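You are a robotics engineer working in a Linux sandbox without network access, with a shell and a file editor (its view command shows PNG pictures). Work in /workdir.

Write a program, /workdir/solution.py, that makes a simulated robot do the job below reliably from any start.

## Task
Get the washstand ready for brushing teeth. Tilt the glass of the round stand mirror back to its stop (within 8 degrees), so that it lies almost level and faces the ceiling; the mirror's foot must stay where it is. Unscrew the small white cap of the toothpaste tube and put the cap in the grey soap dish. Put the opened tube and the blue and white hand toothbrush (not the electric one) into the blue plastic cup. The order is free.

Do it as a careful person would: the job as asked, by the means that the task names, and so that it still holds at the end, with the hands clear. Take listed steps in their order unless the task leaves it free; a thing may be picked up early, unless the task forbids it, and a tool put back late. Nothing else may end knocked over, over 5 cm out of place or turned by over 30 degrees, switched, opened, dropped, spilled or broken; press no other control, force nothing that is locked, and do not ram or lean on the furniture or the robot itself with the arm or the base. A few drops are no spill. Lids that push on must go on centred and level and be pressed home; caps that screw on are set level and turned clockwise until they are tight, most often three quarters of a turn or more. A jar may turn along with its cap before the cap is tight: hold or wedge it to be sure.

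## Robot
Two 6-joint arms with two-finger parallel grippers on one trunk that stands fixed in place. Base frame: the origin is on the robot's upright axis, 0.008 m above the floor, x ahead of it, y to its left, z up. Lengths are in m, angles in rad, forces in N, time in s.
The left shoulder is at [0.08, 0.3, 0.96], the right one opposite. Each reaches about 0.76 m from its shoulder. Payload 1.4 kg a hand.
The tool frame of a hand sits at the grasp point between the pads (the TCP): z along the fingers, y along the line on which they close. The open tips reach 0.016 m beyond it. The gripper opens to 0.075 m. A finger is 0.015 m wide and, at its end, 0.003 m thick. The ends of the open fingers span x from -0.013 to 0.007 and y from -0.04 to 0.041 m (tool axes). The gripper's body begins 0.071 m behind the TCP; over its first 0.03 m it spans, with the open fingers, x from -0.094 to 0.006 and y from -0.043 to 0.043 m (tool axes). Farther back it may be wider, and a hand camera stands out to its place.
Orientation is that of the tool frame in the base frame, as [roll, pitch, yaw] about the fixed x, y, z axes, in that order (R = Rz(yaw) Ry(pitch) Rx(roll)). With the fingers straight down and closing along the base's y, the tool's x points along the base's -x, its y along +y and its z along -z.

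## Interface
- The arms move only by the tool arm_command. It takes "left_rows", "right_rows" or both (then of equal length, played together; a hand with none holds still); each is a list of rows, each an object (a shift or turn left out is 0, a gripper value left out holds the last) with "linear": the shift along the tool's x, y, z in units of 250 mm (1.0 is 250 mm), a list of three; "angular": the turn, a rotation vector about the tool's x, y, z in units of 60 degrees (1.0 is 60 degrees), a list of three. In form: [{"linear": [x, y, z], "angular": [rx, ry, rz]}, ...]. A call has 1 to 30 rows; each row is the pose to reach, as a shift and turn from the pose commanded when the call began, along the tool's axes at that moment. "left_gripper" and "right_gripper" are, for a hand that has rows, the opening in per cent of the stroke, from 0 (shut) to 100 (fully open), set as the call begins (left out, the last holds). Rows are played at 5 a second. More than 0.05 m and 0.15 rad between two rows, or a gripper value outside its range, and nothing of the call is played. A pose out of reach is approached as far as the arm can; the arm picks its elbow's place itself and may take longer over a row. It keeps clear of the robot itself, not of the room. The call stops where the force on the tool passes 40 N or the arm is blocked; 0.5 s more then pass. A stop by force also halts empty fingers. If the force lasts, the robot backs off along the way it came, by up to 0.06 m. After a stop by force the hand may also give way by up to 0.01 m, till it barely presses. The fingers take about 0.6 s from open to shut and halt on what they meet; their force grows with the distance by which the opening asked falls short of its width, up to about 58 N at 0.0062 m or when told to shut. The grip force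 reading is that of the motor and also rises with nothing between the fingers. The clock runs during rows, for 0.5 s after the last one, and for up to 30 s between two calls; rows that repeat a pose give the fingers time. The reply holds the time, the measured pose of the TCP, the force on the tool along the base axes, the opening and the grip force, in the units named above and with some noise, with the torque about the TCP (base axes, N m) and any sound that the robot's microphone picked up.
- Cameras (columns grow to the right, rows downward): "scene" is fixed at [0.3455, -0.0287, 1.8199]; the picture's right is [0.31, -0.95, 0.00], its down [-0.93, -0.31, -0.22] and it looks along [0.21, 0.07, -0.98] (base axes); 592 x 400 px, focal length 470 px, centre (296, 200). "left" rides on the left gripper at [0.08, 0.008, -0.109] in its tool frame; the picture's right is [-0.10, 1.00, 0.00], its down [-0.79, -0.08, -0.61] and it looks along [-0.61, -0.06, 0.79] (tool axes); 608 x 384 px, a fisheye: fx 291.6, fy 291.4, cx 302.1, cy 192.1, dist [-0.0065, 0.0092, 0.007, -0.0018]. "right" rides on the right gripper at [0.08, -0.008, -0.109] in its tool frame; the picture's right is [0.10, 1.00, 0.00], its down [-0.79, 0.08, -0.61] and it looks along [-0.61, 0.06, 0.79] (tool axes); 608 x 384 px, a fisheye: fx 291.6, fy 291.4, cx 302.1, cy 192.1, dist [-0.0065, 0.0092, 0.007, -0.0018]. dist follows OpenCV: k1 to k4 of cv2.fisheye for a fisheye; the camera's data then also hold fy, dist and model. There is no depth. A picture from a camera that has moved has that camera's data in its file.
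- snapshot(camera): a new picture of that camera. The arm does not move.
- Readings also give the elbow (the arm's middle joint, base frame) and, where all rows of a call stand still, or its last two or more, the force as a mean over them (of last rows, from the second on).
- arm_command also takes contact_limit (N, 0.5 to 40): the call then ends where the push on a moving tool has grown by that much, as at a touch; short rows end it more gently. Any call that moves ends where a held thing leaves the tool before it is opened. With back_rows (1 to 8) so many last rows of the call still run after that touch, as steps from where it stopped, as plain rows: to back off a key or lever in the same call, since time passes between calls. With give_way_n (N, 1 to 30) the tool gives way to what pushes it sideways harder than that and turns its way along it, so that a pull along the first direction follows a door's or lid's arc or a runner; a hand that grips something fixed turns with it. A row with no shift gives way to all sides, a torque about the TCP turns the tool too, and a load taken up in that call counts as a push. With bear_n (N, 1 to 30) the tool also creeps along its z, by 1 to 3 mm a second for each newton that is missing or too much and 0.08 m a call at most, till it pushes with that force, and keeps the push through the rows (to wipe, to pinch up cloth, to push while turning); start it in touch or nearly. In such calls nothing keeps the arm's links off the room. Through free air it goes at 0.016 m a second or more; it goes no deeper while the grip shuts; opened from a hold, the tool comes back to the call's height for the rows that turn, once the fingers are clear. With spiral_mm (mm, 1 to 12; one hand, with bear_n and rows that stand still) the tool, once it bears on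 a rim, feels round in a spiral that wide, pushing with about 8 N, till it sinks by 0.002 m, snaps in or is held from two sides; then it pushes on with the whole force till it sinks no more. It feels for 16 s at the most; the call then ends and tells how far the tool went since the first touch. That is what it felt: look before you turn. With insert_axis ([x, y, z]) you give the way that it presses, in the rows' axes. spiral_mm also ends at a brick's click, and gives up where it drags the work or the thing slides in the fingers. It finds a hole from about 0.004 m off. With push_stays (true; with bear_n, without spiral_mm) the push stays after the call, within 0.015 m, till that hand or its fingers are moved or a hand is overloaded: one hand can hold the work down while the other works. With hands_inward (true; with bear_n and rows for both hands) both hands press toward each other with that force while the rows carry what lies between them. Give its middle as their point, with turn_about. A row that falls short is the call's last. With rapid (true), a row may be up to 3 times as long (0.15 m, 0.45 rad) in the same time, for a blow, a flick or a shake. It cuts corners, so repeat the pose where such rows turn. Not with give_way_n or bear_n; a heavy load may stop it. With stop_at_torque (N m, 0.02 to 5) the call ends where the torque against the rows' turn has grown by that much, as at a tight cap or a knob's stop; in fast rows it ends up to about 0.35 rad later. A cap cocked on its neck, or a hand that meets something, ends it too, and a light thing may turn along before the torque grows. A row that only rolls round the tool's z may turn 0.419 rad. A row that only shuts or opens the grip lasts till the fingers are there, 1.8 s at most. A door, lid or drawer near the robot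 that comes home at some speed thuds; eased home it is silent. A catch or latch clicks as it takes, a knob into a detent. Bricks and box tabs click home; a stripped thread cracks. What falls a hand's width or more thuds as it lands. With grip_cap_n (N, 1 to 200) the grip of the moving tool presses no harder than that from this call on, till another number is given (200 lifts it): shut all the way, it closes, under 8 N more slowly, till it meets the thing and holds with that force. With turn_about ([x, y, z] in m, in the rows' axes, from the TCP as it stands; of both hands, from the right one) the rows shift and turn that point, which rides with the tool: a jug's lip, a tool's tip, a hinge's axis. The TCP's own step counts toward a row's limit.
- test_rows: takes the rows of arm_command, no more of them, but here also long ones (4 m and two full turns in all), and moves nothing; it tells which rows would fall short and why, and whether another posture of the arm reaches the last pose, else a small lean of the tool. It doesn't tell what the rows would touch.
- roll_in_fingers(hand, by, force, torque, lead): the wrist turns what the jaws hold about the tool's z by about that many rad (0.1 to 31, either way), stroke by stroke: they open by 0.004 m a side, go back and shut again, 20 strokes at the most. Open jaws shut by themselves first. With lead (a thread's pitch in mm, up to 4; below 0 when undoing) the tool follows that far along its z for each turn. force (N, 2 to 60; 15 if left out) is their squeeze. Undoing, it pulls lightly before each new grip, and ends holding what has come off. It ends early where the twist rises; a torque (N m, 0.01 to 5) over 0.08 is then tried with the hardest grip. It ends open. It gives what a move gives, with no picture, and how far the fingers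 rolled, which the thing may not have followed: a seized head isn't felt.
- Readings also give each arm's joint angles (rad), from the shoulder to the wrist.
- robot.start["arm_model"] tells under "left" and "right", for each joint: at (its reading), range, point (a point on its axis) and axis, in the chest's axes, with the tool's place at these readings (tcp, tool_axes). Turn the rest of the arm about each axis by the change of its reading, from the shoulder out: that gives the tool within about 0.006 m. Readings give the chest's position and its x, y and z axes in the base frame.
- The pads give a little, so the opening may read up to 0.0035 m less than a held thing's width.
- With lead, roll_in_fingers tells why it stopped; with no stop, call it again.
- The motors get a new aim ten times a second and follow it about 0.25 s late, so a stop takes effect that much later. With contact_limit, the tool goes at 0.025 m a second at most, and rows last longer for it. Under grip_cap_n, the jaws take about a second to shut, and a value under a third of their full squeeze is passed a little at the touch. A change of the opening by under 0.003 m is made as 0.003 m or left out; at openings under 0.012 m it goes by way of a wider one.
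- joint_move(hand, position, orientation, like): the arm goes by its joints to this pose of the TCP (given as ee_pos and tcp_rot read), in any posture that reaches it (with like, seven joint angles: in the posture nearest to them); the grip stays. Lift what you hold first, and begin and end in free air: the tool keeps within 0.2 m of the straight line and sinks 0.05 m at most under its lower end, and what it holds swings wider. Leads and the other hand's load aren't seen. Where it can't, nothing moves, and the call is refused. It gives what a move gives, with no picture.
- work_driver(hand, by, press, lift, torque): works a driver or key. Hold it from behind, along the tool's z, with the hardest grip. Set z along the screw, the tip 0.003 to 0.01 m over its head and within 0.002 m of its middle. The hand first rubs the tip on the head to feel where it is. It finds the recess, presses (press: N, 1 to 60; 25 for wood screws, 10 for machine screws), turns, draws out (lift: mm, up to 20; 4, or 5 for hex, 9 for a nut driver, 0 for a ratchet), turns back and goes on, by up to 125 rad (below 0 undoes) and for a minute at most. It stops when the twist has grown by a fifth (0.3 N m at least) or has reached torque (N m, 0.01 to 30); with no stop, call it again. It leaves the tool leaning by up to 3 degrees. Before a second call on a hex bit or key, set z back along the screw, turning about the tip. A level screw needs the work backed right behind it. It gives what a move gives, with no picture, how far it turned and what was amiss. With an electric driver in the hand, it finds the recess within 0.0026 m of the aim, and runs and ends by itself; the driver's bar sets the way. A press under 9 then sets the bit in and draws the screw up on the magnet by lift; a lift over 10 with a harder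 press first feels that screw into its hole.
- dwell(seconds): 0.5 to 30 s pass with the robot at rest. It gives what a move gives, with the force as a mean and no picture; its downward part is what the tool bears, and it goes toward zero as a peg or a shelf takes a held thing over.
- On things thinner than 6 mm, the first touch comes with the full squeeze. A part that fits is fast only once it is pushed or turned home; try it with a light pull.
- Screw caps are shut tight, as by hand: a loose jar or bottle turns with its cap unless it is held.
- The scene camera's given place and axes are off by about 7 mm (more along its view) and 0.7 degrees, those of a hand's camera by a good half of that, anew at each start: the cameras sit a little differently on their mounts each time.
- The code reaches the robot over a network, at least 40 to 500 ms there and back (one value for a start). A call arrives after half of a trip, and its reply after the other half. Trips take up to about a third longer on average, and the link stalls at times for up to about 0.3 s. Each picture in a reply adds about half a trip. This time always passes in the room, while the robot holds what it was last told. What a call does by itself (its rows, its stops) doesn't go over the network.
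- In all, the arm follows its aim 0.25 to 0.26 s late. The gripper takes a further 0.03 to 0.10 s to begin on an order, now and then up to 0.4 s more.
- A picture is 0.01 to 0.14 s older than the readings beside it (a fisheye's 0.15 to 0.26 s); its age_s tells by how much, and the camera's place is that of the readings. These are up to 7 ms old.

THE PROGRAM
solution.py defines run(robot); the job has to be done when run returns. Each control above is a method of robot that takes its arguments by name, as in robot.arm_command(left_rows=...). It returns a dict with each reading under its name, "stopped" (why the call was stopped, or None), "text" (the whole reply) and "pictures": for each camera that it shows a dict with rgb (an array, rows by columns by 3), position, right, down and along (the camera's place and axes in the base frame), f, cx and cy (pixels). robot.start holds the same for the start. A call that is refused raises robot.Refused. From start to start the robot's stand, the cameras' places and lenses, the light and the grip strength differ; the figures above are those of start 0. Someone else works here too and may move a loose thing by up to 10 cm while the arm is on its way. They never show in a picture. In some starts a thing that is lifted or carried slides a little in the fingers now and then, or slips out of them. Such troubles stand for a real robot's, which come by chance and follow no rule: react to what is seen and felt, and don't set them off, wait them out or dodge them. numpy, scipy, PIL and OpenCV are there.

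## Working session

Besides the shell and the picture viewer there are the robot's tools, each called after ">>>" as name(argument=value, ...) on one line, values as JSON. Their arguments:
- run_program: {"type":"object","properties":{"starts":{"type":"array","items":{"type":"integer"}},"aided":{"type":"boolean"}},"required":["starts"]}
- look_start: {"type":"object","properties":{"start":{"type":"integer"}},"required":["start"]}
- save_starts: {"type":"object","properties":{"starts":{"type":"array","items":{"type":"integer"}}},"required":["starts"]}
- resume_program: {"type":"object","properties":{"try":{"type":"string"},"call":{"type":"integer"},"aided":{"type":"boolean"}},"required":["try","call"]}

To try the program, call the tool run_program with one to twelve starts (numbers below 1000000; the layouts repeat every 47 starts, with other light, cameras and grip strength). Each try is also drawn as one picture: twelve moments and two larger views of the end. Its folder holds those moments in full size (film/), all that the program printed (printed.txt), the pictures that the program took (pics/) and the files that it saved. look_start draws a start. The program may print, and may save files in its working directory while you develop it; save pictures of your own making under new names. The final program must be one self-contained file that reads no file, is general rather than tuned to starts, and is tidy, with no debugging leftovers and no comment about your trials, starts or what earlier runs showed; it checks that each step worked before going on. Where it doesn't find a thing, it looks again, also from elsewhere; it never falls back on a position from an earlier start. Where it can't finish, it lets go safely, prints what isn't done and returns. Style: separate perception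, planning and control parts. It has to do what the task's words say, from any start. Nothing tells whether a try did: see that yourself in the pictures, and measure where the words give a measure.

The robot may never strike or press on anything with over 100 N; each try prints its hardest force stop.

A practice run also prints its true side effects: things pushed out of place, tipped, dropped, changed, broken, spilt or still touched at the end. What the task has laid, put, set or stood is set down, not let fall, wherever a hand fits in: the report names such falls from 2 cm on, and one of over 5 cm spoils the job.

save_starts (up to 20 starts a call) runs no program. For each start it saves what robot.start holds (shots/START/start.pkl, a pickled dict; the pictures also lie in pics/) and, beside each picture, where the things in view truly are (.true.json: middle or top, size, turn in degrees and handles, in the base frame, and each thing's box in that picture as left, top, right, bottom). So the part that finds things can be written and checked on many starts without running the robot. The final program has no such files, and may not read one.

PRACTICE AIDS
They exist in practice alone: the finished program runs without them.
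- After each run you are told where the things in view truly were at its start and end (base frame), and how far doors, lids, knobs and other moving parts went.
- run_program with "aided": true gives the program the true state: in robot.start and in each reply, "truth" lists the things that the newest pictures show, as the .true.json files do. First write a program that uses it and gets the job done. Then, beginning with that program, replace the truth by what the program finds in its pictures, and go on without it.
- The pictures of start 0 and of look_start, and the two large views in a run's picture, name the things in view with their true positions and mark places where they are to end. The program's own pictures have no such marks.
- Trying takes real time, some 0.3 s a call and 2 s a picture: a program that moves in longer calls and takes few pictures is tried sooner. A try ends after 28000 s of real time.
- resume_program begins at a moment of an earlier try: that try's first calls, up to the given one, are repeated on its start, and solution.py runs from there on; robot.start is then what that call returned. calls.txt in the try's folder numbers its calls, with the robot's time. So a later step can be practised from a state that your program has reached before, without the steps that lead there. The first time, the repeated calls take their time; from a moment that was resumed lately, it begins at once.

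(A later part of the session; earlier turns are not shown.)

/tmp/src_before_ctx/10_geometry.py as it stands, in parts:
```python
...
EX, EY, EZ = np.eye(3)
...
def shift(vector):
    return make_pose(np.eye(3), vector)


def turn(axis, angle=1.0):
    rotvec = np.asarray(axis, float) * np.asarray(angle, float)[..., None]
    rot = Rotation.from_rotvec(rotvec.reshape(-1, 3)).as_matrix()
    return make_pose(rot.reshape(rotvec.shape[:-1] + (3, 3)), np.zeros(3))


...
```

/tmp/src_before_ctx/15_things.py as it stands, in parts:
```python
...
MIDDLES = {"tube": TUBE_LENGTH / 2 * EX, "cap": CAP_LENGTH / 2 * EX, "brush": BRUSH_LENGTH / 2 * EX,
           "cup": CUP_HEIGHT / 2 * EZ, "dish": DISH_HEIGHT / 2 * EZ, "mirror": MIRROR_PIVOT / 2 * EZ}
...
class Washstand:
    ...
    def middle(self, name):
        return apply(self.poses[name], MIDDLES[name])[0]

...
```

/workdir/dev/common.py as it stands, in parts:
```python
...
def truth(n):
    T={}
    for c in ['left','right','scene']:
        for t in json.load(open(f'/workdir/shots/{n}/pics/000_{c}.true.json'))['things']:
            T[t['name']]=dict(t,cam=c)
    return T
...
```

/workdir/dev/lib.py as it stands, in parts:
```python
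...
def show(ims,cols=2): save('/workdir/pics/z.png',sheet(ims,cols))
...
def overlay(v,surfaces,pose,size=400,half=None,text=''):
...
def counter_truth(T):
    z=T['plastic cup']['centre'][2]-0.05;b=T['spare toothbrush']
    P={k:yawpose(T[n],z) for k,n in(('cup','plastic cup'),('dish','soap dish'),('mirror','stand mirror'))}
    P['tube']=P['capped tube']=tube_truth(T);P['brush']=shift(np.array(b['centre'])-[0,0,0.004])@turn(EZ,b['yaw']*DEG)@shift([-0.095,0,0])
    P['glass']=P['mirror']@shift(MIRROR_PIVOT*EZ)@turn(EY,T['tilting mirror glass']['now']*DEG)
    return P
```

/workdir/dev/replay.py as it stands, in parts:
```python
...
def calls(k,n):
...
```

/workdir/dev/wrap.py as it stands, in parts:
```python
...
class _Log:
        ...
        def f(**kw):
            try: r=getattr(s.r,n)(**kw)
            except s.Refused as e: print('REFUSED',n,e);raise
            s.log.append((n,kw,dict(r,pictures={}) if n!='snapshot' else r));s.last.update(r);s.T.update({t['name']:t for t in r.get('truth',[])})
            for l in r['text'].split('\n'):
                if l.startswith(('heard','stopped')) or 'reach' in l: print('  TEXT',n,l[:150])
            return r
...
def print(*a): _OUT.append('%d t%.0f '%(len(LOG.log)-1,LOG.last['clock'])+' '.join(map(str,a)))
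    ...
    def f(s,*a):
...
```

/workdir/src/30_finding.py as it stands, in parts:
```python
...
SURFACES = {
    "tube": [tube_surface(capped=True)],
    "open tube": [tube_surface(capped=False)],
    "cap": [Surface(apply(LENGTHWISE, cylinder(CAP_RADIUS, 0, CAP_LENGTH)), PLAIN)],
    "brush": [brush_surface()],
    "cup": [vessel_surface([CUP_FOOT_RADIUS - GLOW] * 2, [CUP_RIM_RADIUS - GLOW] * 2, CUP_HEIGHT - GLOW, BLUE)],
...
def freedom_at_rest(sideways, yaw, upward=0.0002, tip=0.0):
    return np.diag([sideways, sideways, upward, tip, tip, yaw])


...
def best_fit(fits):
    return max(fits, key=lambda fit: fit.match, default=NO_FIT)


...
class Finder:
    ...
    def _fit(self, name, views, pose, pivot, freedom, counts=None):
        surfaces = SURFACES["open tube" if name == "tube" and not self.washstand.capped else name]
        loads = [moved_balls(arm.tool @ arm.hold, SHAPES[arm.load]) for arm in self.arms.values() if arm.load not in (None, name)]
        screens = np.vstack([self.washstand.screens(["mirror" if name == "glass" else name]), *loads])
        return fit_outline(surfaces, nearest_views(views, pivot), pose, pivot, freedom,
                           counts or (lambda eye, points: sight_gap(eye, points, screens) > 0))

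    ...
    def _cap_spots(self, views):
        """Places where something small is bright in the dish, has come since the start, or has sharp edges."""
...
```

>>> run_program(starts=[20,21,22,23,24,25,26,27], aided=true)

```text
start 20: the program ran to its end; ended at 575 s after 279 calls; force stops 0; side effects: none; picture: runs/012_start20/film.png
truly, at the start (base frame, m): tilting mirror glass middle [0.598, 0.179, 0.896], turned to 0.0 degrees (shut 0.0, open 80.0); spare toothbrush middle [0.474, -0.143, 0.787], turned -94.0 degrees; plastic cup middle [0.6, -0.333, 0.828], turned 176.0 degrees; toothpaste tube middle [0.558, -0.086, 0.784], turned 163.0 degrees; toothpaste tube cap middle [0.535, -0.16, 0.789], turned 163.0 degrees; stand mirror middle [0.598, 0.179, 0.837], turned 176.0 degrees; soap dish middle [0.62, -0.194, 0.79], turned 176.0 degrees; friday lid middle [0.758, -0.315, 0.804], turned to -0.0 degrees (shut 0.0, open 115.0); saturday lid middle [0.756, -0.345, 0.804], turned to -0.0 degrees (shut 0.0, open 115.0); thursday lid middle [0.761, -0.285, 0.804], turned to -0.0 degrees (shut 0.0, open 115.0); sunday lid middle [0.754, -0.375, 0.804], turned to -0.0 degrees (shut 0.0, open 115.0); wednesday lid middle [0.763, -0.255, 0.804], turned to -0.0 degrees (shut 0.0, open 115.0); weekly pill box middle [0.764, -0.285, 0.79], turned 176.0 degrees; right top drawer middle [0.616, -0.484, 0.63], slid to 0.0 (shut 0.0, open 0.38); tuesday lid middle [0.765, -0.225, 0.804], turned to -0.0 degrees (shut 0.0, open 115.0); nail brush middle [0.718, -0.492, 0.795], turned -164.0 degrees
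truly, at the end (base frame, m): tilting mirror glass middle [0.598, 0.179, 0.896], turned to 80.0 degrees (shut 0.0, open 80.0); spare toothbrush middle [0.619, -0.348, 0.868], turned -13.0 degrees; plastic cup middle [0.599, -0.333, 0.828], turned 176.0 degrees; toothpaste tube middle [0.612, -0.325, 0.855], turned -57.0 degrees
truly, parts that move: tilting mirror glass turns from 0 (shut) to 80 (open) degrees: 0 at the start, 0 to 80 on the way, 80 at the end; friday lid turns from 0 (shut) to 115 (open) degrees: -0 at the start, -0 to -0 on the way, -0 at the end; saturday lid turns from 0 (shut) to 115 (open) degrees: -0 at the start, -0 to -0 on the way, -0 at the end; thursday lid turns from 0 (shut) to 115 (open) degrees: -0 at the start, -0 to -0 on the way, -0 at the end; sunday lid turns from 0 (shut) to 115 (open) degrees: -0 at the start, -0 to -0 on the way, -0 at the end; wednesday lid turns from 0 (shut) to 115 (open) degrees: -0 at the start, -0 to -0 on the way, -0 at the end; right top drawer slides from 0 (shut) to 380 (open) mm: 0 at the start, 0 to 0 on the way, 0 at the end; tuesday lid turns from 0 (shut) to 115 (open) degrees: -0 at the start, -0 to -0 on the way, -0 at the end
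1 setbacks; 279 t575 The washstand is ready.

start 21: the program ran to its end; ended at 596 s after 266 calls; force stops 0; side effects: none; picture: runs/012_start21/film.png
truly, at the start (base frame, m): tilting mirror glass middle [0.571, 0.252, 0.891], turned to 0.0 degrees (shut 0.0, open 80.0); spare toothbrush middle [0.45, -0.071, 0.782], turned -94.0 degrees; plastic cup middle [0.578, -0.26, 0.823], turned 176.0 degrees; toothpaste tube middle [0.533, -0.013, 0.779], turned 164.0 degrees; stand mirror middle [0.571, 0.252, 0.833], turned 176.0 degrees; toothpaste tube cap middle [0.511, -0.088, 0.784], turned 164.0 degrees; soap dish middle [0.597, -0.121, 0.785], turned 176.0 degrees; nail brush middle [0.698, -0.418, 0.79], turned -164.0 degrees; right top drawer middle [0.596, -0.411, 0.625], slid to 0.0 (shut 0.0, open 0.38); sunday lid middle [0.732, -0.3, 0.799], turned to -0.0 degrees (shut 0.0, open 115.0); saturday lid middle [0.734, -0.27, 0.799], turned to -0.0 degrees (shut 0.0, open 115.0); friday lid middle [0.736, -0.24, 0.799], turned to -0.0 degrees (shut 0.0, open 115.0); thursday lid middle [0.738, -0.21, 0.799], turned to -0.0 degrees (shut 0.0, open 115.0); weekly pill box middle [0.741, -0.21, 0.785], turned 176.0 degrees; wednesday lid middle [0.74, -0.18, 0.799], turned to -0.0 degrees (shut 0.0, open 115.0); tuesday lid middle [0.742, -0.15, 0.799], turned to -0.0 degrees (shut 0.0, open 115.0)
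truly, at the end (base frame, m): tilting mirror glass middle [0.571, 0.252, 0.891], turned to 80.0 degrees (shut 0.0, open 80.0); spare toothbrush middle [0.55, -0.267, 0.871], turned -177.0 degrees; plastic cup middle [0.579, -0.259, 0.823], turned 177.0 degrees; toothpaste tube middle [0.596, -0.253, 0.852], turned -71.0 degrees; stand mirror middle [0.571, 0.252, 0.833], turned 176.0 degrees
truly, parts that move: tilting mirror glass turns from 0 (shut) to 80 (open) degrees: 0 at the start, 0 to 80 on the way, 80 at the end; right top drawer slides from 0 (shut) to 380 (open) mm: 0 at the start, 0 to 0 on the way, 0 at the end; sunday lid turns from 0 (shut) to 115 (open) degrees: -0 at the start, -0 to -0 on the way, -0 at the end; saturday lid turns from 0 (shut) to 115 (open) degrees: -0 at the start, -0 to -0 on the way, -0 at the end; friday lid turns from 0 (shut) to 115 (open) degrees: -0 at the start, -0 to -0 on the way, -0 at the end; thursday lid turns from 0 (shut) to 115 (open) degrees: -0 at the start, -0 to -0 on the way, -0 at the end; wednesday lid turns from 0 (shut) to 115 (open) degrees: -0 at the start, -0 to -0 on the way, -0 at the end; tuesday lid turns from 0 (shut) to 115 (open) degrees: -0 at the start, -0 to -0 on the way, -0 at the end
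1 setbacks; 266 t596 The washstand is ready.

start 22: the program ran to its end; ended at 556 s after 268 calls; force stops 0; side effects: none; picture: runs/012_start22/film.png
truly, at the start (base frame, m): tilting mirror glass middle [0.597, 0.234, 0.906], turned to 0.0 degrees (shut 0.0, open 80.0); spare toothbrush middle [0.533, -0.105, 0.796], turned -84.0 degrees; plastic cup middle [0.692, -0.269, 0.838], turned -174.0 degrees; toothpaste tube middle [0.605, -0.033, 0.793], turned 174.0 degrees; stand mirror middle [0.597, 0.234, 0.847], turned -174.0 degrees; toothpaste tube cap middle [0.597, -0.111, 0.798], turned 174.0 degrees; soap dish middle [0.686, -0.128, 0.8], turned -174.0 degrees; right top drawer middle [0.736, -0.414, 0.64], slid to 0.0 (shut 0.0, open 0.38)
truly, at the end (base frame, m): tilting mirror glass middle [0.597, 0.234, 0.906], turned to 80.0 degrees (shut 0.0, open 80.0); spare toothbrush middle [0.673, -0.285, 0.878], turned -165.0 degrees; plastic cup middle [0.691, -0.269, 0.838], turned -174.0 degrees; toothpaste tube middle [0.681, -0.259, 0.864], turned -130.0 degrees; stand mirror middle [0.597, 0.234, 0.847], turned -174.0 degrees
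truly, parts that move: tilting mirror glass turns from 0 (shut) to 80 (open) degrees: 0 at the start, 0 to 80 on the way, 80 at the end; right top drawer slides from 0 (shut) to 380 (open) mm: 0 at the start, 0 to 0 on the way, 0 at the end; monday lid turns from 0 (shut) to 115 (open) degrees: -0 at the start, -0 to -0 on the way, -0 at the end; saturday lid turns from 0 (shut) to 115 (open) degrees: -0 at the start, -0 to -0 on the way, -0 at the end; friday lid turns from 0 (shut) to 115 (open) degrees: -0 at the start, -0 to -0 on the way, -0 at the end; sunday lid turns from 0 (shut) to 115 (open) degrees: -0 at the start, -0 to -0 on the way, -0 at the end; thursday lid turns from 0 (shut) to 115 (open) degrees: -0 at the start, -0 to -0 on the way, -0 at the end; wednesday lid turns from 0 (shut) to 115 (open) degrees: -0 at the start, -0 to -0 on the way, -0 at the end
0 setbacks; 268 t556 The washstand is ready.

start 23: the program ran to its end; ended at 536 s after 261 calls; force stops 0; side effects: none; picture: runs/012_start23/film.png
truly, at the start (base frame, m): tilting mirror glass middle [0.589, 0.277, 0.891], turned to 0.0 degrees (shut 0.0, open 80.0); spare toothbrush middle [0.528, -0.063, 0.781], turned -83.0 degrees; plastic cup middle [0.688, -0.225, 0.823], turned -173.0 degrees; toothpaste tube middle [0.6, 0.009, 0.779], turned 174.0 degrees; stand mirror middle [0.589, 0.277, 0.832], turned -173.0 degrees; toothpaste tube cap middle [0.592, -0.068, 0.784], turned 174.0 degrees; soap dish middle [0.682, -0.085, 0.785], turned -173.0 degrees; right top drawer middle [0.733, -0.37, 0.625], slid to 0.0 (shut 0.0, open 0.38)
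truly, at the end (base frame, m): tilting mirror glass middle [0.589, 0.276, 0.891], turned to 80.0 degrees (shut 0.0, open 80.0); spare toothbrush middle [0.706, -0.243, 0.863], turned -18.0 degrees; plastic cup middle [0.688, -0.225, 0.823], turned -173.0 degrees; toothpaste tube middle [0.701, -0.219, 0.85], turned -67.0 degrees; stand mirror middle [0.589, 0.276, 0.832], turned -173.0 degrees
truly, parts that move: tilting mirror glass turns from 0 (shut) to 80 (open) degrees: 0 at the start, 0 to 80 on the way, 80 at the end; right top drawer slides from 0 (shut) to 380 (open) mm: 0 at the start, 0 to 0 on the way, 0 at the end; monday lid turns from 0 (shut) to 115 (open) degrees: -0 at the start, -0 to -0 on the way, -0 at the end; tuesday lid turns from 0 (shut) to 115 (open) degrees: -0 at the start, -0 to -0 on the way, -0 at the end; wednesday lid turns from 0 (shut) to 115 (open) degrees: -0 at the start, -0 to -0 on the way, -0 at the end; sunday lid turns from 0 (shut) to 115 (open) degrees: -0 at the start, -0 to -0 on the way, -0 at the end; saturday lid turns from 0 (shut) to 115 (open) degrees: -0 at the start, -0 to -0 on the way, -0 at the end; friday lid turns from 0 (shut) to 115 (open) degrees: -0 at the start, -0 to -0 on the way, -0 at the end
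0 setbacks; 261 t536 The washstand is ready.

start 24: the program ran to its end; ended at 729 s after 319 calls; force stops 0; side effects: none; picture: runs/012_start24/film.png
truly, at the start (base frame, m): tilting mirror glass middle [0.605, 0.315, 0.894], turned to 0.0 degrees (shut 0.0, open 80.0); spare toothbrush middle [0.527, -0.021, 0.784], turned -86.0 degrees; plastic cup middle [0.678, -0.191, 0.826], turned -176.0 degrees; toothpaste tube middle [0.602, 0.048, 0.781], turned 171.0 degrees; stand mirror middle [0.605, 0.315, 0.835], turned -176.0 degrees; toothpaste tube cap middle [0.59, -0.03, 0.786], turned 171.0 degrees; soap dish middle [0.679, -0.051, 0.788], turned -176.0 degrees; right top drawer middle [0.716, -0.338, 0.628], slid to 0.0 (shut 0.0, open 0.38); nail brush middle [0.818, -0.332, 0.793], turned -156.0 degrees
truly, at the end (base frame, m): tilting mirror glass middle [0.605, 0.315, 0.894], turned to 80.0 degrees (shut 0.0, open 80.0); spare toothbrush middle [0.698, -0.202, 0.875], turned -40.0 degrees; plastic cup middle [0.678, -0.191, 0.826], turned -176.0 degrees; toothpaste tube middle [0.664, -0.188, 0.852], turned -101.0 degrees; stand mirror middle [0.605, 0.315, 0.835], turned -176.0 degrees
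truly, parts that move: tilting mirror glass turns from 0 (shut) to 80 (open) degrees: 0 at the start, 0 to 80 on the way, 80 at the end; right top drawer slides from 0 (shut) to 380 (open) mm: 0 at the start, 0 to 0 on the way, 0 at the end; monday lid turns from 0 (shut) to 115 (open) degrees: -0 at the start, -0 to -0 on the way, -0 at the end; tuesday lid turns from 0 (shut) to 115 (open) degrees: -0 at the start, -0 to -0 on the way, -0 at the end; wednesday lid turns from 0 (shut) to 115 (open) degrees: -0 at the start, -0 to -0 on the way, -0 at the end; thursday lid turns from 0 (shut) to 115 (open) degrees: -0 at the start, -0 to -0 on the way, -0 at the end; sunday lid turns from 0 (shut) to 115 (open) degrees: -0 at the start, -0 to -0 on the way, -0 at the end; saturday lid turns from 0 (shut) to 115 (open) degrees: -0 at the start, -0 to -0 on the way, -0 at the end
3 setbacks; 319 t728 The washstand is ready.

start 25: the program ran to its end; ended at 528 s after 276 calls; force stops 0; side effects: none; picture: runs/012_start25/film.png
truly, at the start (base frame, m): tilting mirror glass middle [0.528, 0.313, 0.892], turned to 0.0 degrees (shut 0.0, open 80.0); spare toothbrush middle [0.461, -0.025, 0.783], turned -84.0 degrees; plastic cup middle [0.619, -0.19, 0.824], turned -174.0 degrees; toothpaste tube middle [0.534, 0.046, 0.78], turned 173.0 degrees; toothpaste tube cap middle [0.525, -0.032, 0.785], turned 173.0 degrees; soap dish middle [0.615, -0.05, 0.786], turned -174.0 degrees; right top drawer middle [0.662, -0.336, 0.626], slid to 0.0 (shut 0.0, open 0.38); nail brush middle [0.763, -0.327, 0.791], turned -154.0 degrees; stand mirror middle [0.528, 0.313, 0.833], turned -174.0 degrees; sunday lid middle [0.778, -0.205, 0.8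], turned to -0.0 degrees (shut 0.0, open 115.0); left top drawer middle [0.558, 0.697, 0.626], slid to 0.0 (shut 0.0, open 0.38); saturday lid middle [0.775, -0.175, 0.8], turned to -0.0 degrees (shut 0.0, open 115.0); friday lid middle [0.772, -0.145, 0.8], turned to -0.0 degrees (shut 0.0, open 115.0); thursday lid middle [0.769, -0.115, 0.8], turned to -0.0 degrees (shut 0.0, open 115.0); weekly pill box middle [0.772, -0.115, 0.786], turned -174.0 degrees; wednesday lid middle [0.766, -0.085, 0.8], turned to -0.0 degrees (shut 0.0, open 115.0)
truly, at the end (base frame, m): tilting mirror glass middle [0.528, 0.313, 0.892], turned to 80.0 degrees (shut 0.0, open 80.0); spare toothbrush middle [0.614, -0.216, 0.865], turned -132.0 degrees; plastic cup middle [0.619, -0.19, 0.824], turned -174.0 degrees; toothpaste tube middle [0.605, -0.187, 0.851], turned -103.0 degrees; stand mirror middle [0.528, 0.313, 0.833], turned -174.0 degrees
truly, parts that move: tilting mirror glass turns from 0 (shut) to 80 (open) degrees: 0 at the start, 0 to 80 on the way, 80 at the end; right top drawer slides from 0 (shut) to 380 (open) mm: 0 at the start, 0 to 0 on the way, 0 at the end; sunday lid turns from 0 (shut) to 115 (open) degrees: -0 at the start, -0 to -0 on the way, -0 at the end; left top drawer slides from 0 (shut) to 380 (open) mm: 0 at the start, 0 to 0 on the way, 0 at the end; saturday lid turns from 0 (shut) to 115 (open) degrees: -0 at the start, -0 to -0 on the way, -0 at the end; friday lid turns from 0 (shut) to 115 (open) degrees: -0 at the start, -0 to -0 on the way, -0 at the end; thursday lid turns from 0 (shut) to 115 (open) degrees: -0 at the start, -0 to -0 on the way, -0 at the end; wednesday lid turns from 0 (shut) to 115 (open) degrees: -0 at the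 start, -0 to -0 on the way, -0 at the end
0 setbacks; 276 t528 The washstand is ready.

start 26: the program ran to its end; ended at 589 s after 322 calls; force stops 0; side effects: none; picture: runs/012_start26/film.png
truly, at the start (base frame, m): tilting mirror glass middle [0.599, 0.259, 0.905], turned to 0.0 degrees (shut 0.0, open 80.0); spare toothbrush middle [0.524, -0.078, 0.795], turned -86.0 degrees; plastic cup middle [0.677, -0.246, 0.837], turned -176.0 degrees; toothpaste tube middle [0.599, -0.008, 0.793], turned 172.0 degrees; stand mirror middle [0.599, 0.259, 0.846], turned -176.0 degrees; toothpaste tube cap middle [0.588, -0.086, 0.798], turned 172.0 degrees; soap dish middle [0.677, -0.106, 0.799], turned -176.0 degrees; right top drawer middle [0.717, -0.393, 0.639], slid to 0.0 (shut 0.0, open 0.38); nail brush middle [0.818, -0.386, 0.804], turned -156.0 degrees; sunday lid middle [0.836, -0.264, 0.813], turned to -0.0 degrees (shut 0.0, open 115.0); saturday lid middle [0.834, -0.234, 0.813], turned to -0.0 degrees (shut 0.0, open 115.0); friday lid middle [0.832, -0.205, 0.813], turned to -0.0 degrees (shut 0.0, open 115.0)
truly, at the end (base frame, m): tilting mirror glass middle [0.599, 0.259, 0.905], turned to 80.0 degrees (shut 0.0, open 80.0); spare toothbrush middle [0.663, -0.268, 0.876], turned -144.0 degrees; plastic cup middle [0.677, -0.246, 0.837], turned -176.0 degrees; toothpaste tube middle [0.662, -0.243, 0.864], turned -99.0 degrees; stand mirror middle [0.599, 0.259, 0.846], turned -175.0 degrees; toothpaste tube cap middle [0.553, -0.188, 0.796], turned 159.0 degrees
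truly, parts that move: tilting mirror glass turns from 0 (shut) to 80 (open) degrees: 0 at the start, 0 to 80 on the way, 80 at the end; right top drawer slides from 0 (shut) to 380 (open) mm: 0 at the start, 0 to 0 on the way, 0 at the end; sunday lid turns from 0 (shut) to 115 (open) degrees: -0 at the start, -0 to -0 on the way, -0 at the end; saturday lid turns from 0 (shut) to 115 (open) degrees: -0 at the start, -0 to -0 on the way, -0 at the end; friday lid turns from 0 (shut) to 115 (open) degrees: -0 at the start, -0 to -0 on the way, -0 at the end; monday lid turns from 0 (shut) to 115 (open) degrees: -0 at the start, -0 to -0 on the way, -0 at the end; tuesday lid turns from 0 (shut) to 115 (open) degrees: -0 at the start, -0 to -0 on the way, -0 at the end; thursday lid turns from 0 (shut) to 115 (open) degrees: -0 at the start, -0 to -0 on the way, -0 at the end
7 setbacks; 322 t589 Not done: putting the cap in the soap dish

start 27: the program ran to its end; ended at 736 s after 333 calls; force stops 0; side effects: none; picture: runs/012_start27/film.png
truly, at the start (base frame, m): tilting mirror glass middle [0.548, 0.344, 0.892], turned to 0.0 degrees (shut 0.0, open 80.0); spare toothbrush middle [0.485, 0.005, 0.782], turned -84.0 degrees; plastic cup middle [0.643, -0.158, 0.824], turned -174.0 degrees; toothpaste tube middle [0.557, 0.077, 0.78], turned 174.0 degrees; toothpaste tube cap middle [0.548, -0.001, 0.785], turned 174.0 degrees; soap dish middle [0.638, -0.018, 0.786], turned -174.0 degrees; right top drawer middle [0.687, -0.304, 0.626], slid to 0.0 (shut 0.0, open 0.38); stand mirror middle [0.548, 0.344, 0.833], turned -174.0 degrees; nail brush middle [0.789, -0.293, 0.791], turned -154.0 degrees; left top drawer middle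 [0.574, 0.729, 0.626], slid to 0.0 (shut 0.0, open 0.38); sunday lid middle [0.803, -0.171, 0.8], turned to -0.0 degrees (shut 0.0, open 115.0); saturday lid middle [0.799, -0.141, 0.8], turned to -0.0 degrees (shut 0.0, open 115.0); friday lid middle [0.796, -0.111, 0.8], turned to -0.0 degrees (shut 0.0, open 115.0)
truly, at the end (base frame, m): tilting mirror glass middle [0.548, 0.344, 0.892], turned to 80.0 degrees (shut 0.0, open 80.0); spare toothbrush middle [0.634, -0.181, 0.872], turned -95.0 degrees; plastic cup middle [0.632, -0.156, 0.824], turned 178.0 degrees; toothpaste tube middle [0.616, -0.148, 0.853], turned -115.0 degrees; stand mirror middle [0.548, 0.344, 0.833], turned -173.0 degrees
truly, parts that move: tilting mirror glass turns from 0 (shut) to 80 (open) degrees: 0 at the start, 0 to 80 on the way, 80 at the end; right top drawer slides from 0 (shut) to 380 (open) mm: 0 at the start, 0 to 0 on the way, 0 at the end; left top drawer slides from 0 (shut) to 380 (open) mm: 0 at the start, 0 to 0 on the way, 0 at the end; sunday lid turns from 0 (shut) to 115 (open) degrees: -0 at the start, -0 to -0 on the way, -0 at the end; saturday lid turns from 0 (shut) to 115 (open) degrees: -0 at the start, -0 to -0 on the way, -0 at the end; friday lid turns from 0 (shut) to 115 (open) degrees: -0 at the start, -0 to -0 on the way, -0 at the end; monday lid turns from 0 (shut) to 115 (open) degrees: -0 at the start, -0 to -0 on the way, -0 at the end; tuesday lid turns from 0 (shut) to 115 (open) degrees: -0 at the start, -0 to -0 on the way, -0 at the end
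2 setbacks; 333 t736 The washstand is ready.
```

```bash
cd /workdir && grep -E "Setback| NO |TEXT" runs/012_start*/out.txt | cut -c10-170; echo; grep -n "" runs/012_start26/out.txt | sed -n 8,70p | cut -c1-170
```

```text
start20/out.txt:201 t414 Setback: the brush has moved
start21/out.txt:199 t439 Setback: the brush has moved
start24/out.txt:163 t348 Setback: no hand can get at the cap
start24/out.txt:171 t383 Setback: no hand can get at the cap
start24/out.txt:179 t419 Setback: no hand can get at the cap
start26/out.txt:140 t271 Setback: the dish has moved
start26/out.txt:149 t285   on_counter dish NO 0.31/0.31 [ 0.693 -0.089  0.799] err [16. 17.  0.] off [-0. -3.  0.]
start26/out.txt:149 t285 Setback: the dish was not seen at its place
start26/out.txt:156 t289   on_counter dish NO 0.30/0.30 [ 0.694 -0.089  0.799] err [17. 17.  0.] off [-1.  1. -1.]
start26/out.txt:159 t289   on_counter dish NO 0.32/0.32 [ 0.694 -0.089  0.799] err [17. 17.  0.] off [-0. -1.  4.]
start26/out.txt:163 t298 Setback: no way was found to reach the dish
start26/out.txt:168 t306 Setback: no way was found to reach the dish
start26/out.txt:173 t315 Setback: no way was found to reach the dish
start26/out.txt:177 t318 Setback: no way was found to reach the dish
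start26/out.txt:182 t328 Setback: no way was found to reach the dish
start27/out.txt:216 t463   TEXT arm_command stopped in row 7 (left hand): the held thing left the tool; the commanded pose is now the measured one
start27/out.txt:217 t464 Setback: a move ended early: stopped in row 7 (left hand): the held thing left the tool; the commanded pose is now the measured one
start27/out.txt:247 t547   TEXT arm_command stopped in row 7 (left hand): the held thing left the tool; the commanded pose is now the measured one
start27/out.txt:248 t548 Setback: a move ended early: stopped in row 7 (left hand): the held thing left the tool; the commanded pose is now the measured one

8:52 t115   on_counter tube ok 0.41/0.44 [ 0.599 -0.008  0.793] err [-0. -0. -0.] off [ 0. -0. -0.]
9:62 t129   enter right  [0.7 0.3 2.2] F [-0.5, 0.1, 4.4] w 0.0451 0.4
10:65 t134   grip right  [0.8 1.  3.4] F [1.3, -0.6, 4.7] w 0.0198 18.9
11:69 t137   in_hand tube ok 0.42/0.52 [ 0.598 -0.01   0.829] err [-0.  1.  0.] off [ 1. -1.  0.] slid 4.4
12:77 t158   in_hand tube ok 0.43/0.51 [ 0.606 -0.057  0.876] err [1. 0. 1.] off [ 0. -0.  0.] slid 2.7
13:81 t165   enter left  [ 0.1  1.  -0. ] F [-5.4, 2.3, 0.7] w 0.0398 0.0
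14:83 t170   grip left  [0.4 0.8 0.1] F [-4.0, 2.5, 1.1] w 0.0088 30.3
15:88 t174   in_hand tube ok 0.48/0.52 [ 0.607 -0.057  0.875] err [ 2.  0. -0.] off [ 1. -1. -0.] slid 3.5
16:100 t198   in_hand tube ok 0.54/0.59 [ 0.607 -0.062  0.91 ] err [ 0.  1. -1.] off [-1.  2. -0.] slid 4.3
17:103 t204   enter right  [ 0.  -0.5 -1. ] F [-7.6, -1.1, 3.0] w 0.0372 0.1
18:106 t204   in_hand tube ok 0.53/0.60 [ 0.607 -0.062  0.91 ] err [ 0.  1. -1.] off [-0.  0.  0.] slid 1.5
19:109 t210   grip right  [-0.4  0.5 -0.1] F [-2.8, 0.5, 2.6] w 0.0165 51.8
20:111 t216   cap_comes_off right False [ 1.8  0.9 -3.1] F [4.5, 2.2, -2.8] w 0.0165 51.2
21:117 t224   in_hand tube ok 0.54/0.58 [ 0.606 -0.063  0.91 ] err [ 0.  2. -1.] off [-1. -0.  0.] slid 5.3
22:120 t230   grip right  [0.  1.1 1. ] F [-2.8, 0.1, 0.7] w 0.0165 51.0
23:122 t237   cap_comes_off right False [ 0.6  1.7 -4.4] F [5.2, 2.9, -0.3] w 0.0165 51.1
24:128 t245   in_hand tube ok 0.53/0.58 [ 0.605 -0.065  0.911] err [ 0.  1. -1.] off [-1. -1.  1.] slid 5.7
25:132 t252   grip right  [ 0.7  0.3 -0.6] F [-4.0, 0.5, 1.5] w 0.0165 51.1
26:134 t259   cap_comes_off right True [-0.3  1.4 -3.4] F [4.1, 0.5, -0.1] w 0.0165 51.2
27:140 t271   on_counter dish ok 0.48/0.48 [ 0.647 -0.248  0.799] err [ -30. -142.    0.] off [1. 0. 1.]
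28:140 t271 Setback: the dish has moved
29:144 t275   in_hand tube ok 0.49/0.58 [ 0.542 -0.007  0.871] err [ 1.  1. -1.] off [ 1. -1.  0.] slid 3.3
30:149 t285   on_counter dish NO 0.31/0.31 [ 0.693 -0.089  0.799] err [16. 17.  0.] off [-0. -3.  0.]
31:149 t285 Setback: the dish was not seen at its place
32:153 t289   in_hand tube ok 0.51/0.57 [ 0.585 -0.014  0.853] err [ 1.  1. -1.] off [ 1. -1. -0.] slid 3.0
33:156 t289   on_counter dish NO 0.30/0.30 [ 0.694 -0.089  0.799] err [17. 17.  0.] off [-1.  1. -1.]
34:159 t289   on_counter dish NO 0.32/0.32 [ 0.694 -0.089  0.799] err [17. 17.  0.] off [-0. -1.  4.]
35:162 t289   on_counter dish ok 0.48/0.48 [0.591 0.278 0.799] err [-86. 384.   0.] off [ 0.  0. -0.]
36:163 t298 Setback: no way was found to reach the dish
37:167 t301   in_hand tube ok 0.52/0.58 [ 0.604 -0.058  0.855] err [ 1.  1. -1.] off [ 1. -1. -0.] slid 2.6
38:168 t306 Setback: no way was found to reach the dish
39:172 t310   in_hand tube ok 0.53/0.58 [ 0.603 -0.058  0.858] err [ 1.  1. -1.] off [ 0. -1.  0.] slid 0.9
40:173 t315 Setback: no way was found to reach the dish
41:177 t318   in_hand tube ok 0.53/0.58 [ 0.608 -0.06   0.86 ] err [-0.  1. -1.] off [ 1. -1. -0.] slid 0.5
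42:177 t318 Setback: no way was found to reach the dish
43:181 t323   in_hand tube ok 0.53/0.58 [ 0.608 -0.06   0.86 ] err [-0.  1. -1.] off [ 1. -1. -0.] slid 0.3
44:182 t328 Setback: no way was found to reach the dish
45:186 t332   in_hand tube ok 0.54/0.59 [ 0.605 -0.06   0.856] err [-0.  0. -0.] off [ 1. -1.  0.] slid 0.4
46:191 t345   enter right  [-0.7  0.2 -0.5] F [-1.3, 0.5, 1.3] w 0.0165 51.2
47:205 t375   in_hand tube ok 0.45/0.54 [ 0.563 -0.144  0.895] err [ 1. -1. -0.] off [-0. -0.  0.] slid 2.2
48:217 t390   enter right  [ 2.   0.5 -0.1] F [4.9, -1.5, -0.3] w 0.0444 0.0
49:219 t395   grip right  [ 0.9  0.8 -1.5] F [3.5, -1.4, 0.9] w 0.0222 19.9
50:224 t399   in_hand tube ok 0.44/0.51 [ 0.563 -0.142  0.893] err [ 1.  1. -2.] off [ 1.  3. -2.] slid 7.3
51:230 t424   on_counter cup ok 0.72/0.72 [ 0.678 -0.246  0.837] err [ 1. -0.  0.] off [-1.  0. -0.]
52:230 t424   in_hand tube ok 0.49/0.56 [ 0.579 -0.196  0.982] err [ 4. -0. -2.] off [-3.  1. -1.] slid 5.3
53:234 t430   on_counter cup ok 0.70/0.70 [ 0.676 -0.246  0.837] err [-1.  0.  0.] off [ 1. -0. -0.]
54:234 t430   in_hand tube ok 0.51/0.53 [ 0.642 -0.234  0.983] err [ 3. -1. -2.] off [-3. -0.  1.] slid 2.6
55:239 t440   enter right  [ 0.4 -0.4 -1.1] F [-4.3, -1.3, 1.3] w 0.0196 16.8
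56:242 t440   on_counter cup ok 0.69/0.69 [ 0.677 -0.246  0.837] err [-0.  0.  0.] off [ 0. -0. -0.]
57:248 t451   on_counter cup ok 0.66/0.66 [ 0.678 -0.246  0.837] err [-0.  1.  0.] off [-0.  0.  0.]
58:248 t451   in_cup tube ok 0.47/0.58 [ 0.664 -0.241  0.865] err [-0.  3.  1.] off [-0.  1. -1.]
59:254 t466   on_counter brush ok 0.61/0.52 [ 0.523 -0.079  0.792] err [-1. -1. -3.] off [ 1. -1. -0.]
60:266 t481   enter left  [ 1.7 -0.2  1.3] F [-3.5, 1.1, 4.6] w 0.0345 0.0
61:269 t486   grip left  [-3.  -0.5  4.1] F [-1.4, 0.8, 5.3] w 0.0141 19.7
62:273 t489   in_hand brush ok 0.44/0.53 [ 0.521 -0.074  0.836] err [ 1.  1. -4.] off [-0.  0. -0.] slid 4.1
63:283 t513   in_hand brush ok 0.43/0.60 [ 0.605 -0.021  0.867] err [-1.  0. -3.] off [ 0. -1. -1.] slid 6.8
64:288 t520   enter right  [ 1.  -0.1  0.1] F [1.2, -0.3, -2.4] w 0.0354 0.1
65:290 t525   grip right  [0.8 0.3 0.1] F [-0.1, -1.4, 1.0] w 0.0062 39.1
66:295 t529   in_hand brush ok 0.63/0.65 [ 0.606 -0.021  0.867] err [-0. -0. -4.] off [-0. -1.  0.] slid 2.2
67:301 t552   on_counter cup ok 0.66/0.66 [ 0.678 -0.246  0.837] err [-0.  1.  0.] off [-0.  1.  0.]
68:301 t552   in_hand brush ok 0.56/0.61 [ 0.645 -0.227  1.004] err [ 2. -5. -0.] off [ 1. -0. -0.] slid 2.4
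69:305 t557   on_counter cup ok 0.65/0.65 [ 0.678 -0.246  0.837] err [-0.  1.  0.] off [-0.  1.  0.]
70:305 t557   in_hand brush ok 0.67/0.68 [ 0.705 -0.268  1.01 ] err [ 3. -3. -0.] off [-1. -1.  0.] slid 1.6
```

```bash
cd /workdir && head -7 runs/012_start26/out.txt | cut -c1-150; echo; awk '$1>=135 && $1<=192' runs/012_start24/out.txt | cut -c1-150; echo; awk '$1>=170' runs/012_start27/out.txt | cut -c1-150
cd dev && cat > /tmp/v.py <<'EOF'
import sys;sys.path.insert(0,'/workdir/dev')
from replay import *
ims=[]
for c in calls(12,26):
    if c.name=='dish' and c.i in(140,149):
        P=counter_truth(truth(26))['dish']
        for v in c.views: ims.append(overlay(v,SURFACES['dish'],P,size=400,half=70,text=f'{c.i} {v.camera}'))
show(ims,3)
EOF
python3 /tmp/v.py
```

```text
28 t39   on_counter tube ok 0.38/0.45 [ 0.599 -0.008  0.793] err [-0.  0. -0.] off [0. 0. 0.]
28 t39   on_counter brush ok 0.69/0.60 [ 0.524 -0.079  0.792] err [-0. -1. -3.] off [-0.  0. -0.]
28 t39   on_counter cup ok 0.68/0.68 [ 0.677 -0.246  0.837] err [ 0. -0.  0.] off [-0.  0.  1.]
28 t39   on_counter dish ok 0.56/0.56 [ 0.676 -0.106  0.799] err [-1.  0.  0.] off [ 0.  1. -0.]
28 t39   on_counter mirror ok 0.50/0.50 [0.599 0.259 0.846] err [0. 0. 0.] off [-0. -0. -0.]
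33 t72   on_counter mirror ok 0.51/0.51 [0.6   0.259 0.846] err [1. 0. 0.] off [ 1. -0. -1.]
45 t95   mirror_tilt glass ok 0.68/0.68 79.4 true 80.0

140 t291   on_counter dish ok 0.53/0.53 [ 0.675 -0.05   0.788] err [-4.  1. -0.] off [ 0. -0. -0.]
145 t300   enter right  [-0.   0.7 -0.1] F [-4.7, -1.9, 1.6] w 0.0165 60.0
151 t310   on_counter dish ok 0.66/0.66 [ 0.676 -0.052  0.788] err [-3. -1. -0.] off [-2. -4.  2.]
151 t310   loose_cap cap ok 0.63/0.63 [0.766 0.063 0.785] err [109. 119.  -7.] off [ 1. -0.  1.]
159 t336   enter left  [ 0.2  0.3 -0.2] F [4.9, -2.3, -0.5] w 0.0083 24.9
163 t348 Setback: no hand can get at the cap
169 t367   on_counter dish ok 0.72/0.72 [ 0.677 -0.051  0.788] err [-2.  0. -0.] off [-0.  1. -1.]
169 t367   loose_cap cap ok 0.54/0.54 [0.913 0.026 0.785] err [256.  82.  -7.] off [ 1. -0.  0.]
171 t383 Setback: no hand can get at the cap
177 t402   on_counter dish ok 0.62/0.62 [ 0.677 -0.051  0.788] err [-2. -0. -0.] off [ 0.  0. -0.]
177 t402   loose_cap cap ok 0.52/0.52 [ 0.802 -0.078  0.784] err [145. -22.  -8.] off [-1.  0.  0.]
179 t419 Setback: no hand can get at the cap
185 t438   on_counter dish ok 0.63/0.63 [ 0.677 -0.052  0.788] err [-2. -1. -0.] off [-0. -0. -1.]
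185 t438   loose_cap cap ok 0.66/0.66 [ 0.655 -0.057  0.792] err [-2. -1. -0.] off [-1. -2. -2.]
192 t467   on_counter tube ok 0.48/0.47 [0.547 0.07  0.781] err [-1.  0.  0.] off [-1. -1.  0.]

171 t357   in_hand tube ok 0.35/0.46 [ 0.534 -0.116  0.871] err [1. 1. 1.] off [-0.  0. -0.] slid 2.2
177 t382   on_counter cup ok 0.68/0.68 [ 0.643 -0.157  0.825] err [-0.  1.  1.] off [ 1. -1. -1.]
177 t382   in_hand tube ok 0.47/0.52 [ 0.544 -0.107  0.97 ] err [1. 1. 0.] off [-0.  0. -0.] slid 1.6
181 t389   on_counter cup ok 0.68/0.68 [ 0.643 -0.157  0.825] err [-0.  1.  1.] off [ 1. -1. -1.]
181 t389   in_hand tube ok 0.51/0.55 [ 0.603 -0.146  0.973] err [1. 1. 1.] off [-1. -0.  0.] slid 1.6
185 t398   enter right  [ 0.2  1.2 -0.2] F [-7.5, -2.1, 2.3] w 0.0198 15.9
188 t398   on_counter cup ok 0.65/0.65 [ 0.641 -0.157  0.825] err [-2.  1.  1.] off [ 2. -1. -1.]
194 t410   on_counter cup ok 0.63/0.63 [ 0.643 -0.156  0.826] err [-1.  3.  2.] off [ 1. -1. -0.]
194 t410   in_cup tube ok 0.56/0.60 [ 0.631 -0.149  0.854] err [1. 6. 3.] off [ 1.  1. -1.]
194 t410   on_counter dish ok 0.71/0.71 [ 0.638 -0.017  0.788] err [-0.  1.  2.] off [ 2. -1. -1.]
194 t410   loose_cap cap ok 0.62/0.62 [ 0.595 -0.019  0.792] err [1. 2. 4.] off [-0.  1. -0.]
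200 t428   on_counter brush ok 0.60/0.50 [0.485 0.006 0.78 ] err [ 0.  1. -2.] off [ 0. -1. -1.]
207 t440   enter left  [ 0.9 -0.6  0.5] F [0.5, -0.3, 2.1] w 0.0352 0.1
210 t446   grip left  [ 0.1 -0.3  3.1] F [-3.1, 0.7, 2.8] w 0.0143 16.6
214 t448   in_hand brush ok 0.46/0.51 [0.483 0.009 0.826] err [ 1.  2. -2.] off [0. 0. 1.] slid 4.0
216 t463   TEXT arm_command stopped in row 7 (left hand): the held thing left the tool; the commanded pose is now the measured one
217 t464 Setback: a move ended early: stopped in row 7 (left hand): the held thing left the tool; the commanded pose is now the measured one
225 t485   on_counter brush ok 0.64/0.57 [0.539 0.034 0.779] err [ 1.  1. -3.] off [1. 1. 0.]
234 t516   on_counter brush ok 0.63/0.55 [0.539 0.034 0.78 ] err [ 1.  1. -2.] off [ 0. -1.  0.]
238 t526   enter left  [-0.2 -0.5  1.1] F [-0.1, 0.8, 1.3] w 0.035 0.0
241 t532   grip left  [-1.4 -0.7  2. ] F [2.1, -0.6, 3.6] w 0.014 16.8
245 t535   in_hand brush ok 0.58/0.54 [0.535 0.035 0.82 ] err [ 1.  3. -3.] off [-0. -0.  0.] slid 11.3
247 t547   TEXT arm_command stopped in row 7 (left hand): the held thing left the tool; the commanded pose is now the measured one
248 t548 Setback: a move ended early: stopped in row 7 (left hand): the held thing left the tool; the commanded pose is now the measured one
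256 t569   on_counter brush ok 0.62/0.57 [0.625 0.054 0.779] err [ 1.  2. -3.] off [0. 1. 0.]
265 t600   on_counter brush ok 0.53/0.45 [0.626 0.053 0.78 ] err [ 2.  1. -2.] off [ 0. -1. -1.]
270 t611   enter left  [ 0.7 -0.8  0.2] F [0.5, 0.8, 3.0] w 0.035 0.1
273 t618   grip left  [ 1.2 -2.   3. ] F [-3.4, 1.7, 2.1] w 0.014 16.3
277 t620   in_hand brush ok 0.55/0.60 [0.62  0.054 0.82 ] err [ 1.  2. -2.] off [-0. -0.  0.] slid 3.1
286 t644   in_hand brush ok 0.55/0.55 [0.568 0.099 0.904] err [ 2.  1. -3.] off [ 0. -0.  0.] slid 10.5
293 t655   enter right  [ 0.6  0.1 -0.6] F [-6.0, -2.9, 1.5] w 0.0357 0.0
295 t660   grip right  [ 0.7 -0.1 -2.2] F [-4.2, -2.1, 1.7] w 0.0065 39.6
300 t664   in_hand brush ok 0.58/0.61 [0.568 0.098 0.903] err [ 2.  0. -3.] off [-1. -0.  0.] slid 2.1
306 t686   on_counter cup ok 0.61/0.61 [ 0.643 -0.157  0.825] err [-1.  2.  1.] off [1. 0. 0.]
306 t686   in_hand brush ok 0.61/0.64 [ 0.583 -0.148  0.982] err [ 4. -2.  1.] off [ 1. -0. -0.] slid 3.3
310 t693   on_counter cup ok 0.60/0.60 [ 0.643 -0.157  0.826] err [-1.  2.  2.] off [1. 0. 1.]
310 t693   in_hand brush ok 0.61/0.63 [ 0.641 -0.187  0.983] err [ 4. -1.  1.] off [ 1. -1.  1.] slid 1.0
322 t712   enter right  [-0.3  0.2  0.1] F [4.3, 0.8, -2.5] w 0.0065 38.9
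325 t712   on_counter cup ok 0.60/0.60 [ 0.631 -0.155  0.825] err [-1.  1.  1.] off [1. 1. 0.]
331 t723   on_counter cup ok 0.59/0.59 [ 0.631 -0.153  0.826] err [-1.  3.  2.] off [ 1. -0.  1.]
331 t723   in_cup tube ok 0.37/0.62 [ 0.615 -0.147  0.854] err [-1.  1.  1.] off [ 0.  1. -1.]
331 t723   on_counter cup ok 0.59/0.59 [ 0.631 -0.153  0.826] err [-1.  3.  2.] off [ 1. -0.  1.]
331 t723   in_cup brush ok 0.54/0.54 [ 0.637 -0.173  0.869] err [ 3.  8. -3.] off [-0.  0. -0.]
331 t723   on_counter dish ok 0.66/0.66 [ 0.638 -0.017  0.788] err [-0.  1.  2.] off [-2.  1. -0.]
331 t723   loose_cap cap ok 0.70/0.70 [ 0.596 -0.018  0.793] err [1. 3. 5.] off [-1.  0. -1.]
333 t736 The washstand is ready.
```

View /workdir/pics/z.png

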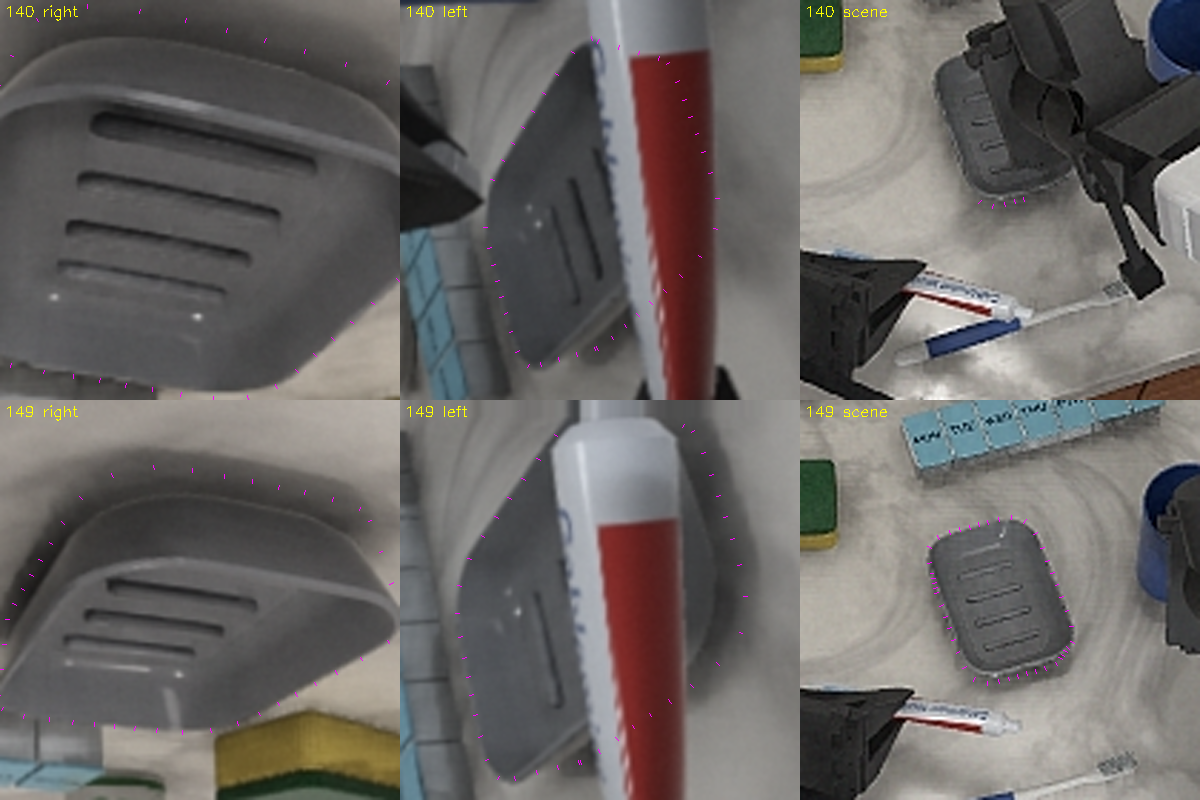

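```bash
cd /workdir/dev && cat > /tmp/v.py <<'EOF'
import sys;sys.path.insert(0,'/workdir/dev')
from replay import *
ims=[]
for c in calls(12,24):
    if c.name=='cap' and c.i in(151,169,177):
        print(c.i,c.true,[ (1000*(s-c.true)).round() for s in c.F._cap_spots(c.views)], c.W.middle('cap'))
        fs=[c.F._fit('cap',c.views,shift(c.true)@a@shift(-MIDDLES['cap']),c.true,freedom_at_rest(0.004,0.25,0.001,0.1)) for a in [turn(EY, np.pi / 2), *turn(EZ, np.arange(4) * np.pi / 4)]]
        print([round(float(f.quality),2) for f in fs]);P=best_fit(fs).pose
        for v in c.views: ims.append(overlay(v,SURFACES['cap'],P,size=300,half=25,text=f'{c.i} {v.camera}'))
show(ims,3)
EOF
python3 /tmp/v.py
```

```text
151 [ 0.657 -0.056  0.792] [array([-65.,  42.,  -8.]), array([-45., 126.,  -8.]), array([-115.,   84.,   -8.]), array([-47., 106.,  -8.]), array([  -7., -104.,   -8.]), array([ 99., 116.,  -8.]), array([  41., -108.,   -8.]), array([  79., -104.,   -8.]), array([5., 8., 0.]), array([11., -4.,  0.])] [ 0.651  -0.0504  0.7964]
[0.59, 0.55, 0.54, 0.51, 0.47]
169 [ 0.657 -0.056  0.792] [array([-53.,  82.,  -8.]), array([-45., 144.,  -8.]), array([-53., 102.,  -8.]), array([-53., 122.,  -8.]), array([247.,  82.,  -8.]), array([85., 18., -8.]), array([ 97., -32.,  -8.]), array([117., 196.,  -8.]), array([-1., 12.,  0.]), array([27., 22.,  0.])] [0.7663 0.0626 0.785 ]
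[0.35, 0.28, 0.33, 0.36, 0.31]
177 [ 0.657 -0.056  0.792] [array([183., 166.,  -8.]), array([151., -20.,  -8.]), array([271., -86.,  -8.]), array([175., 192.,  -8.]), array([189., 198.,  -8.]), array([187., -70.,  -8.]), array([251.,  82.,  -8.]), array([129., 134.,  -8.])] [0.9129 0.0259 0.7851]
[0.74, 0.72, 0.63, 0.7, 0.66]
```

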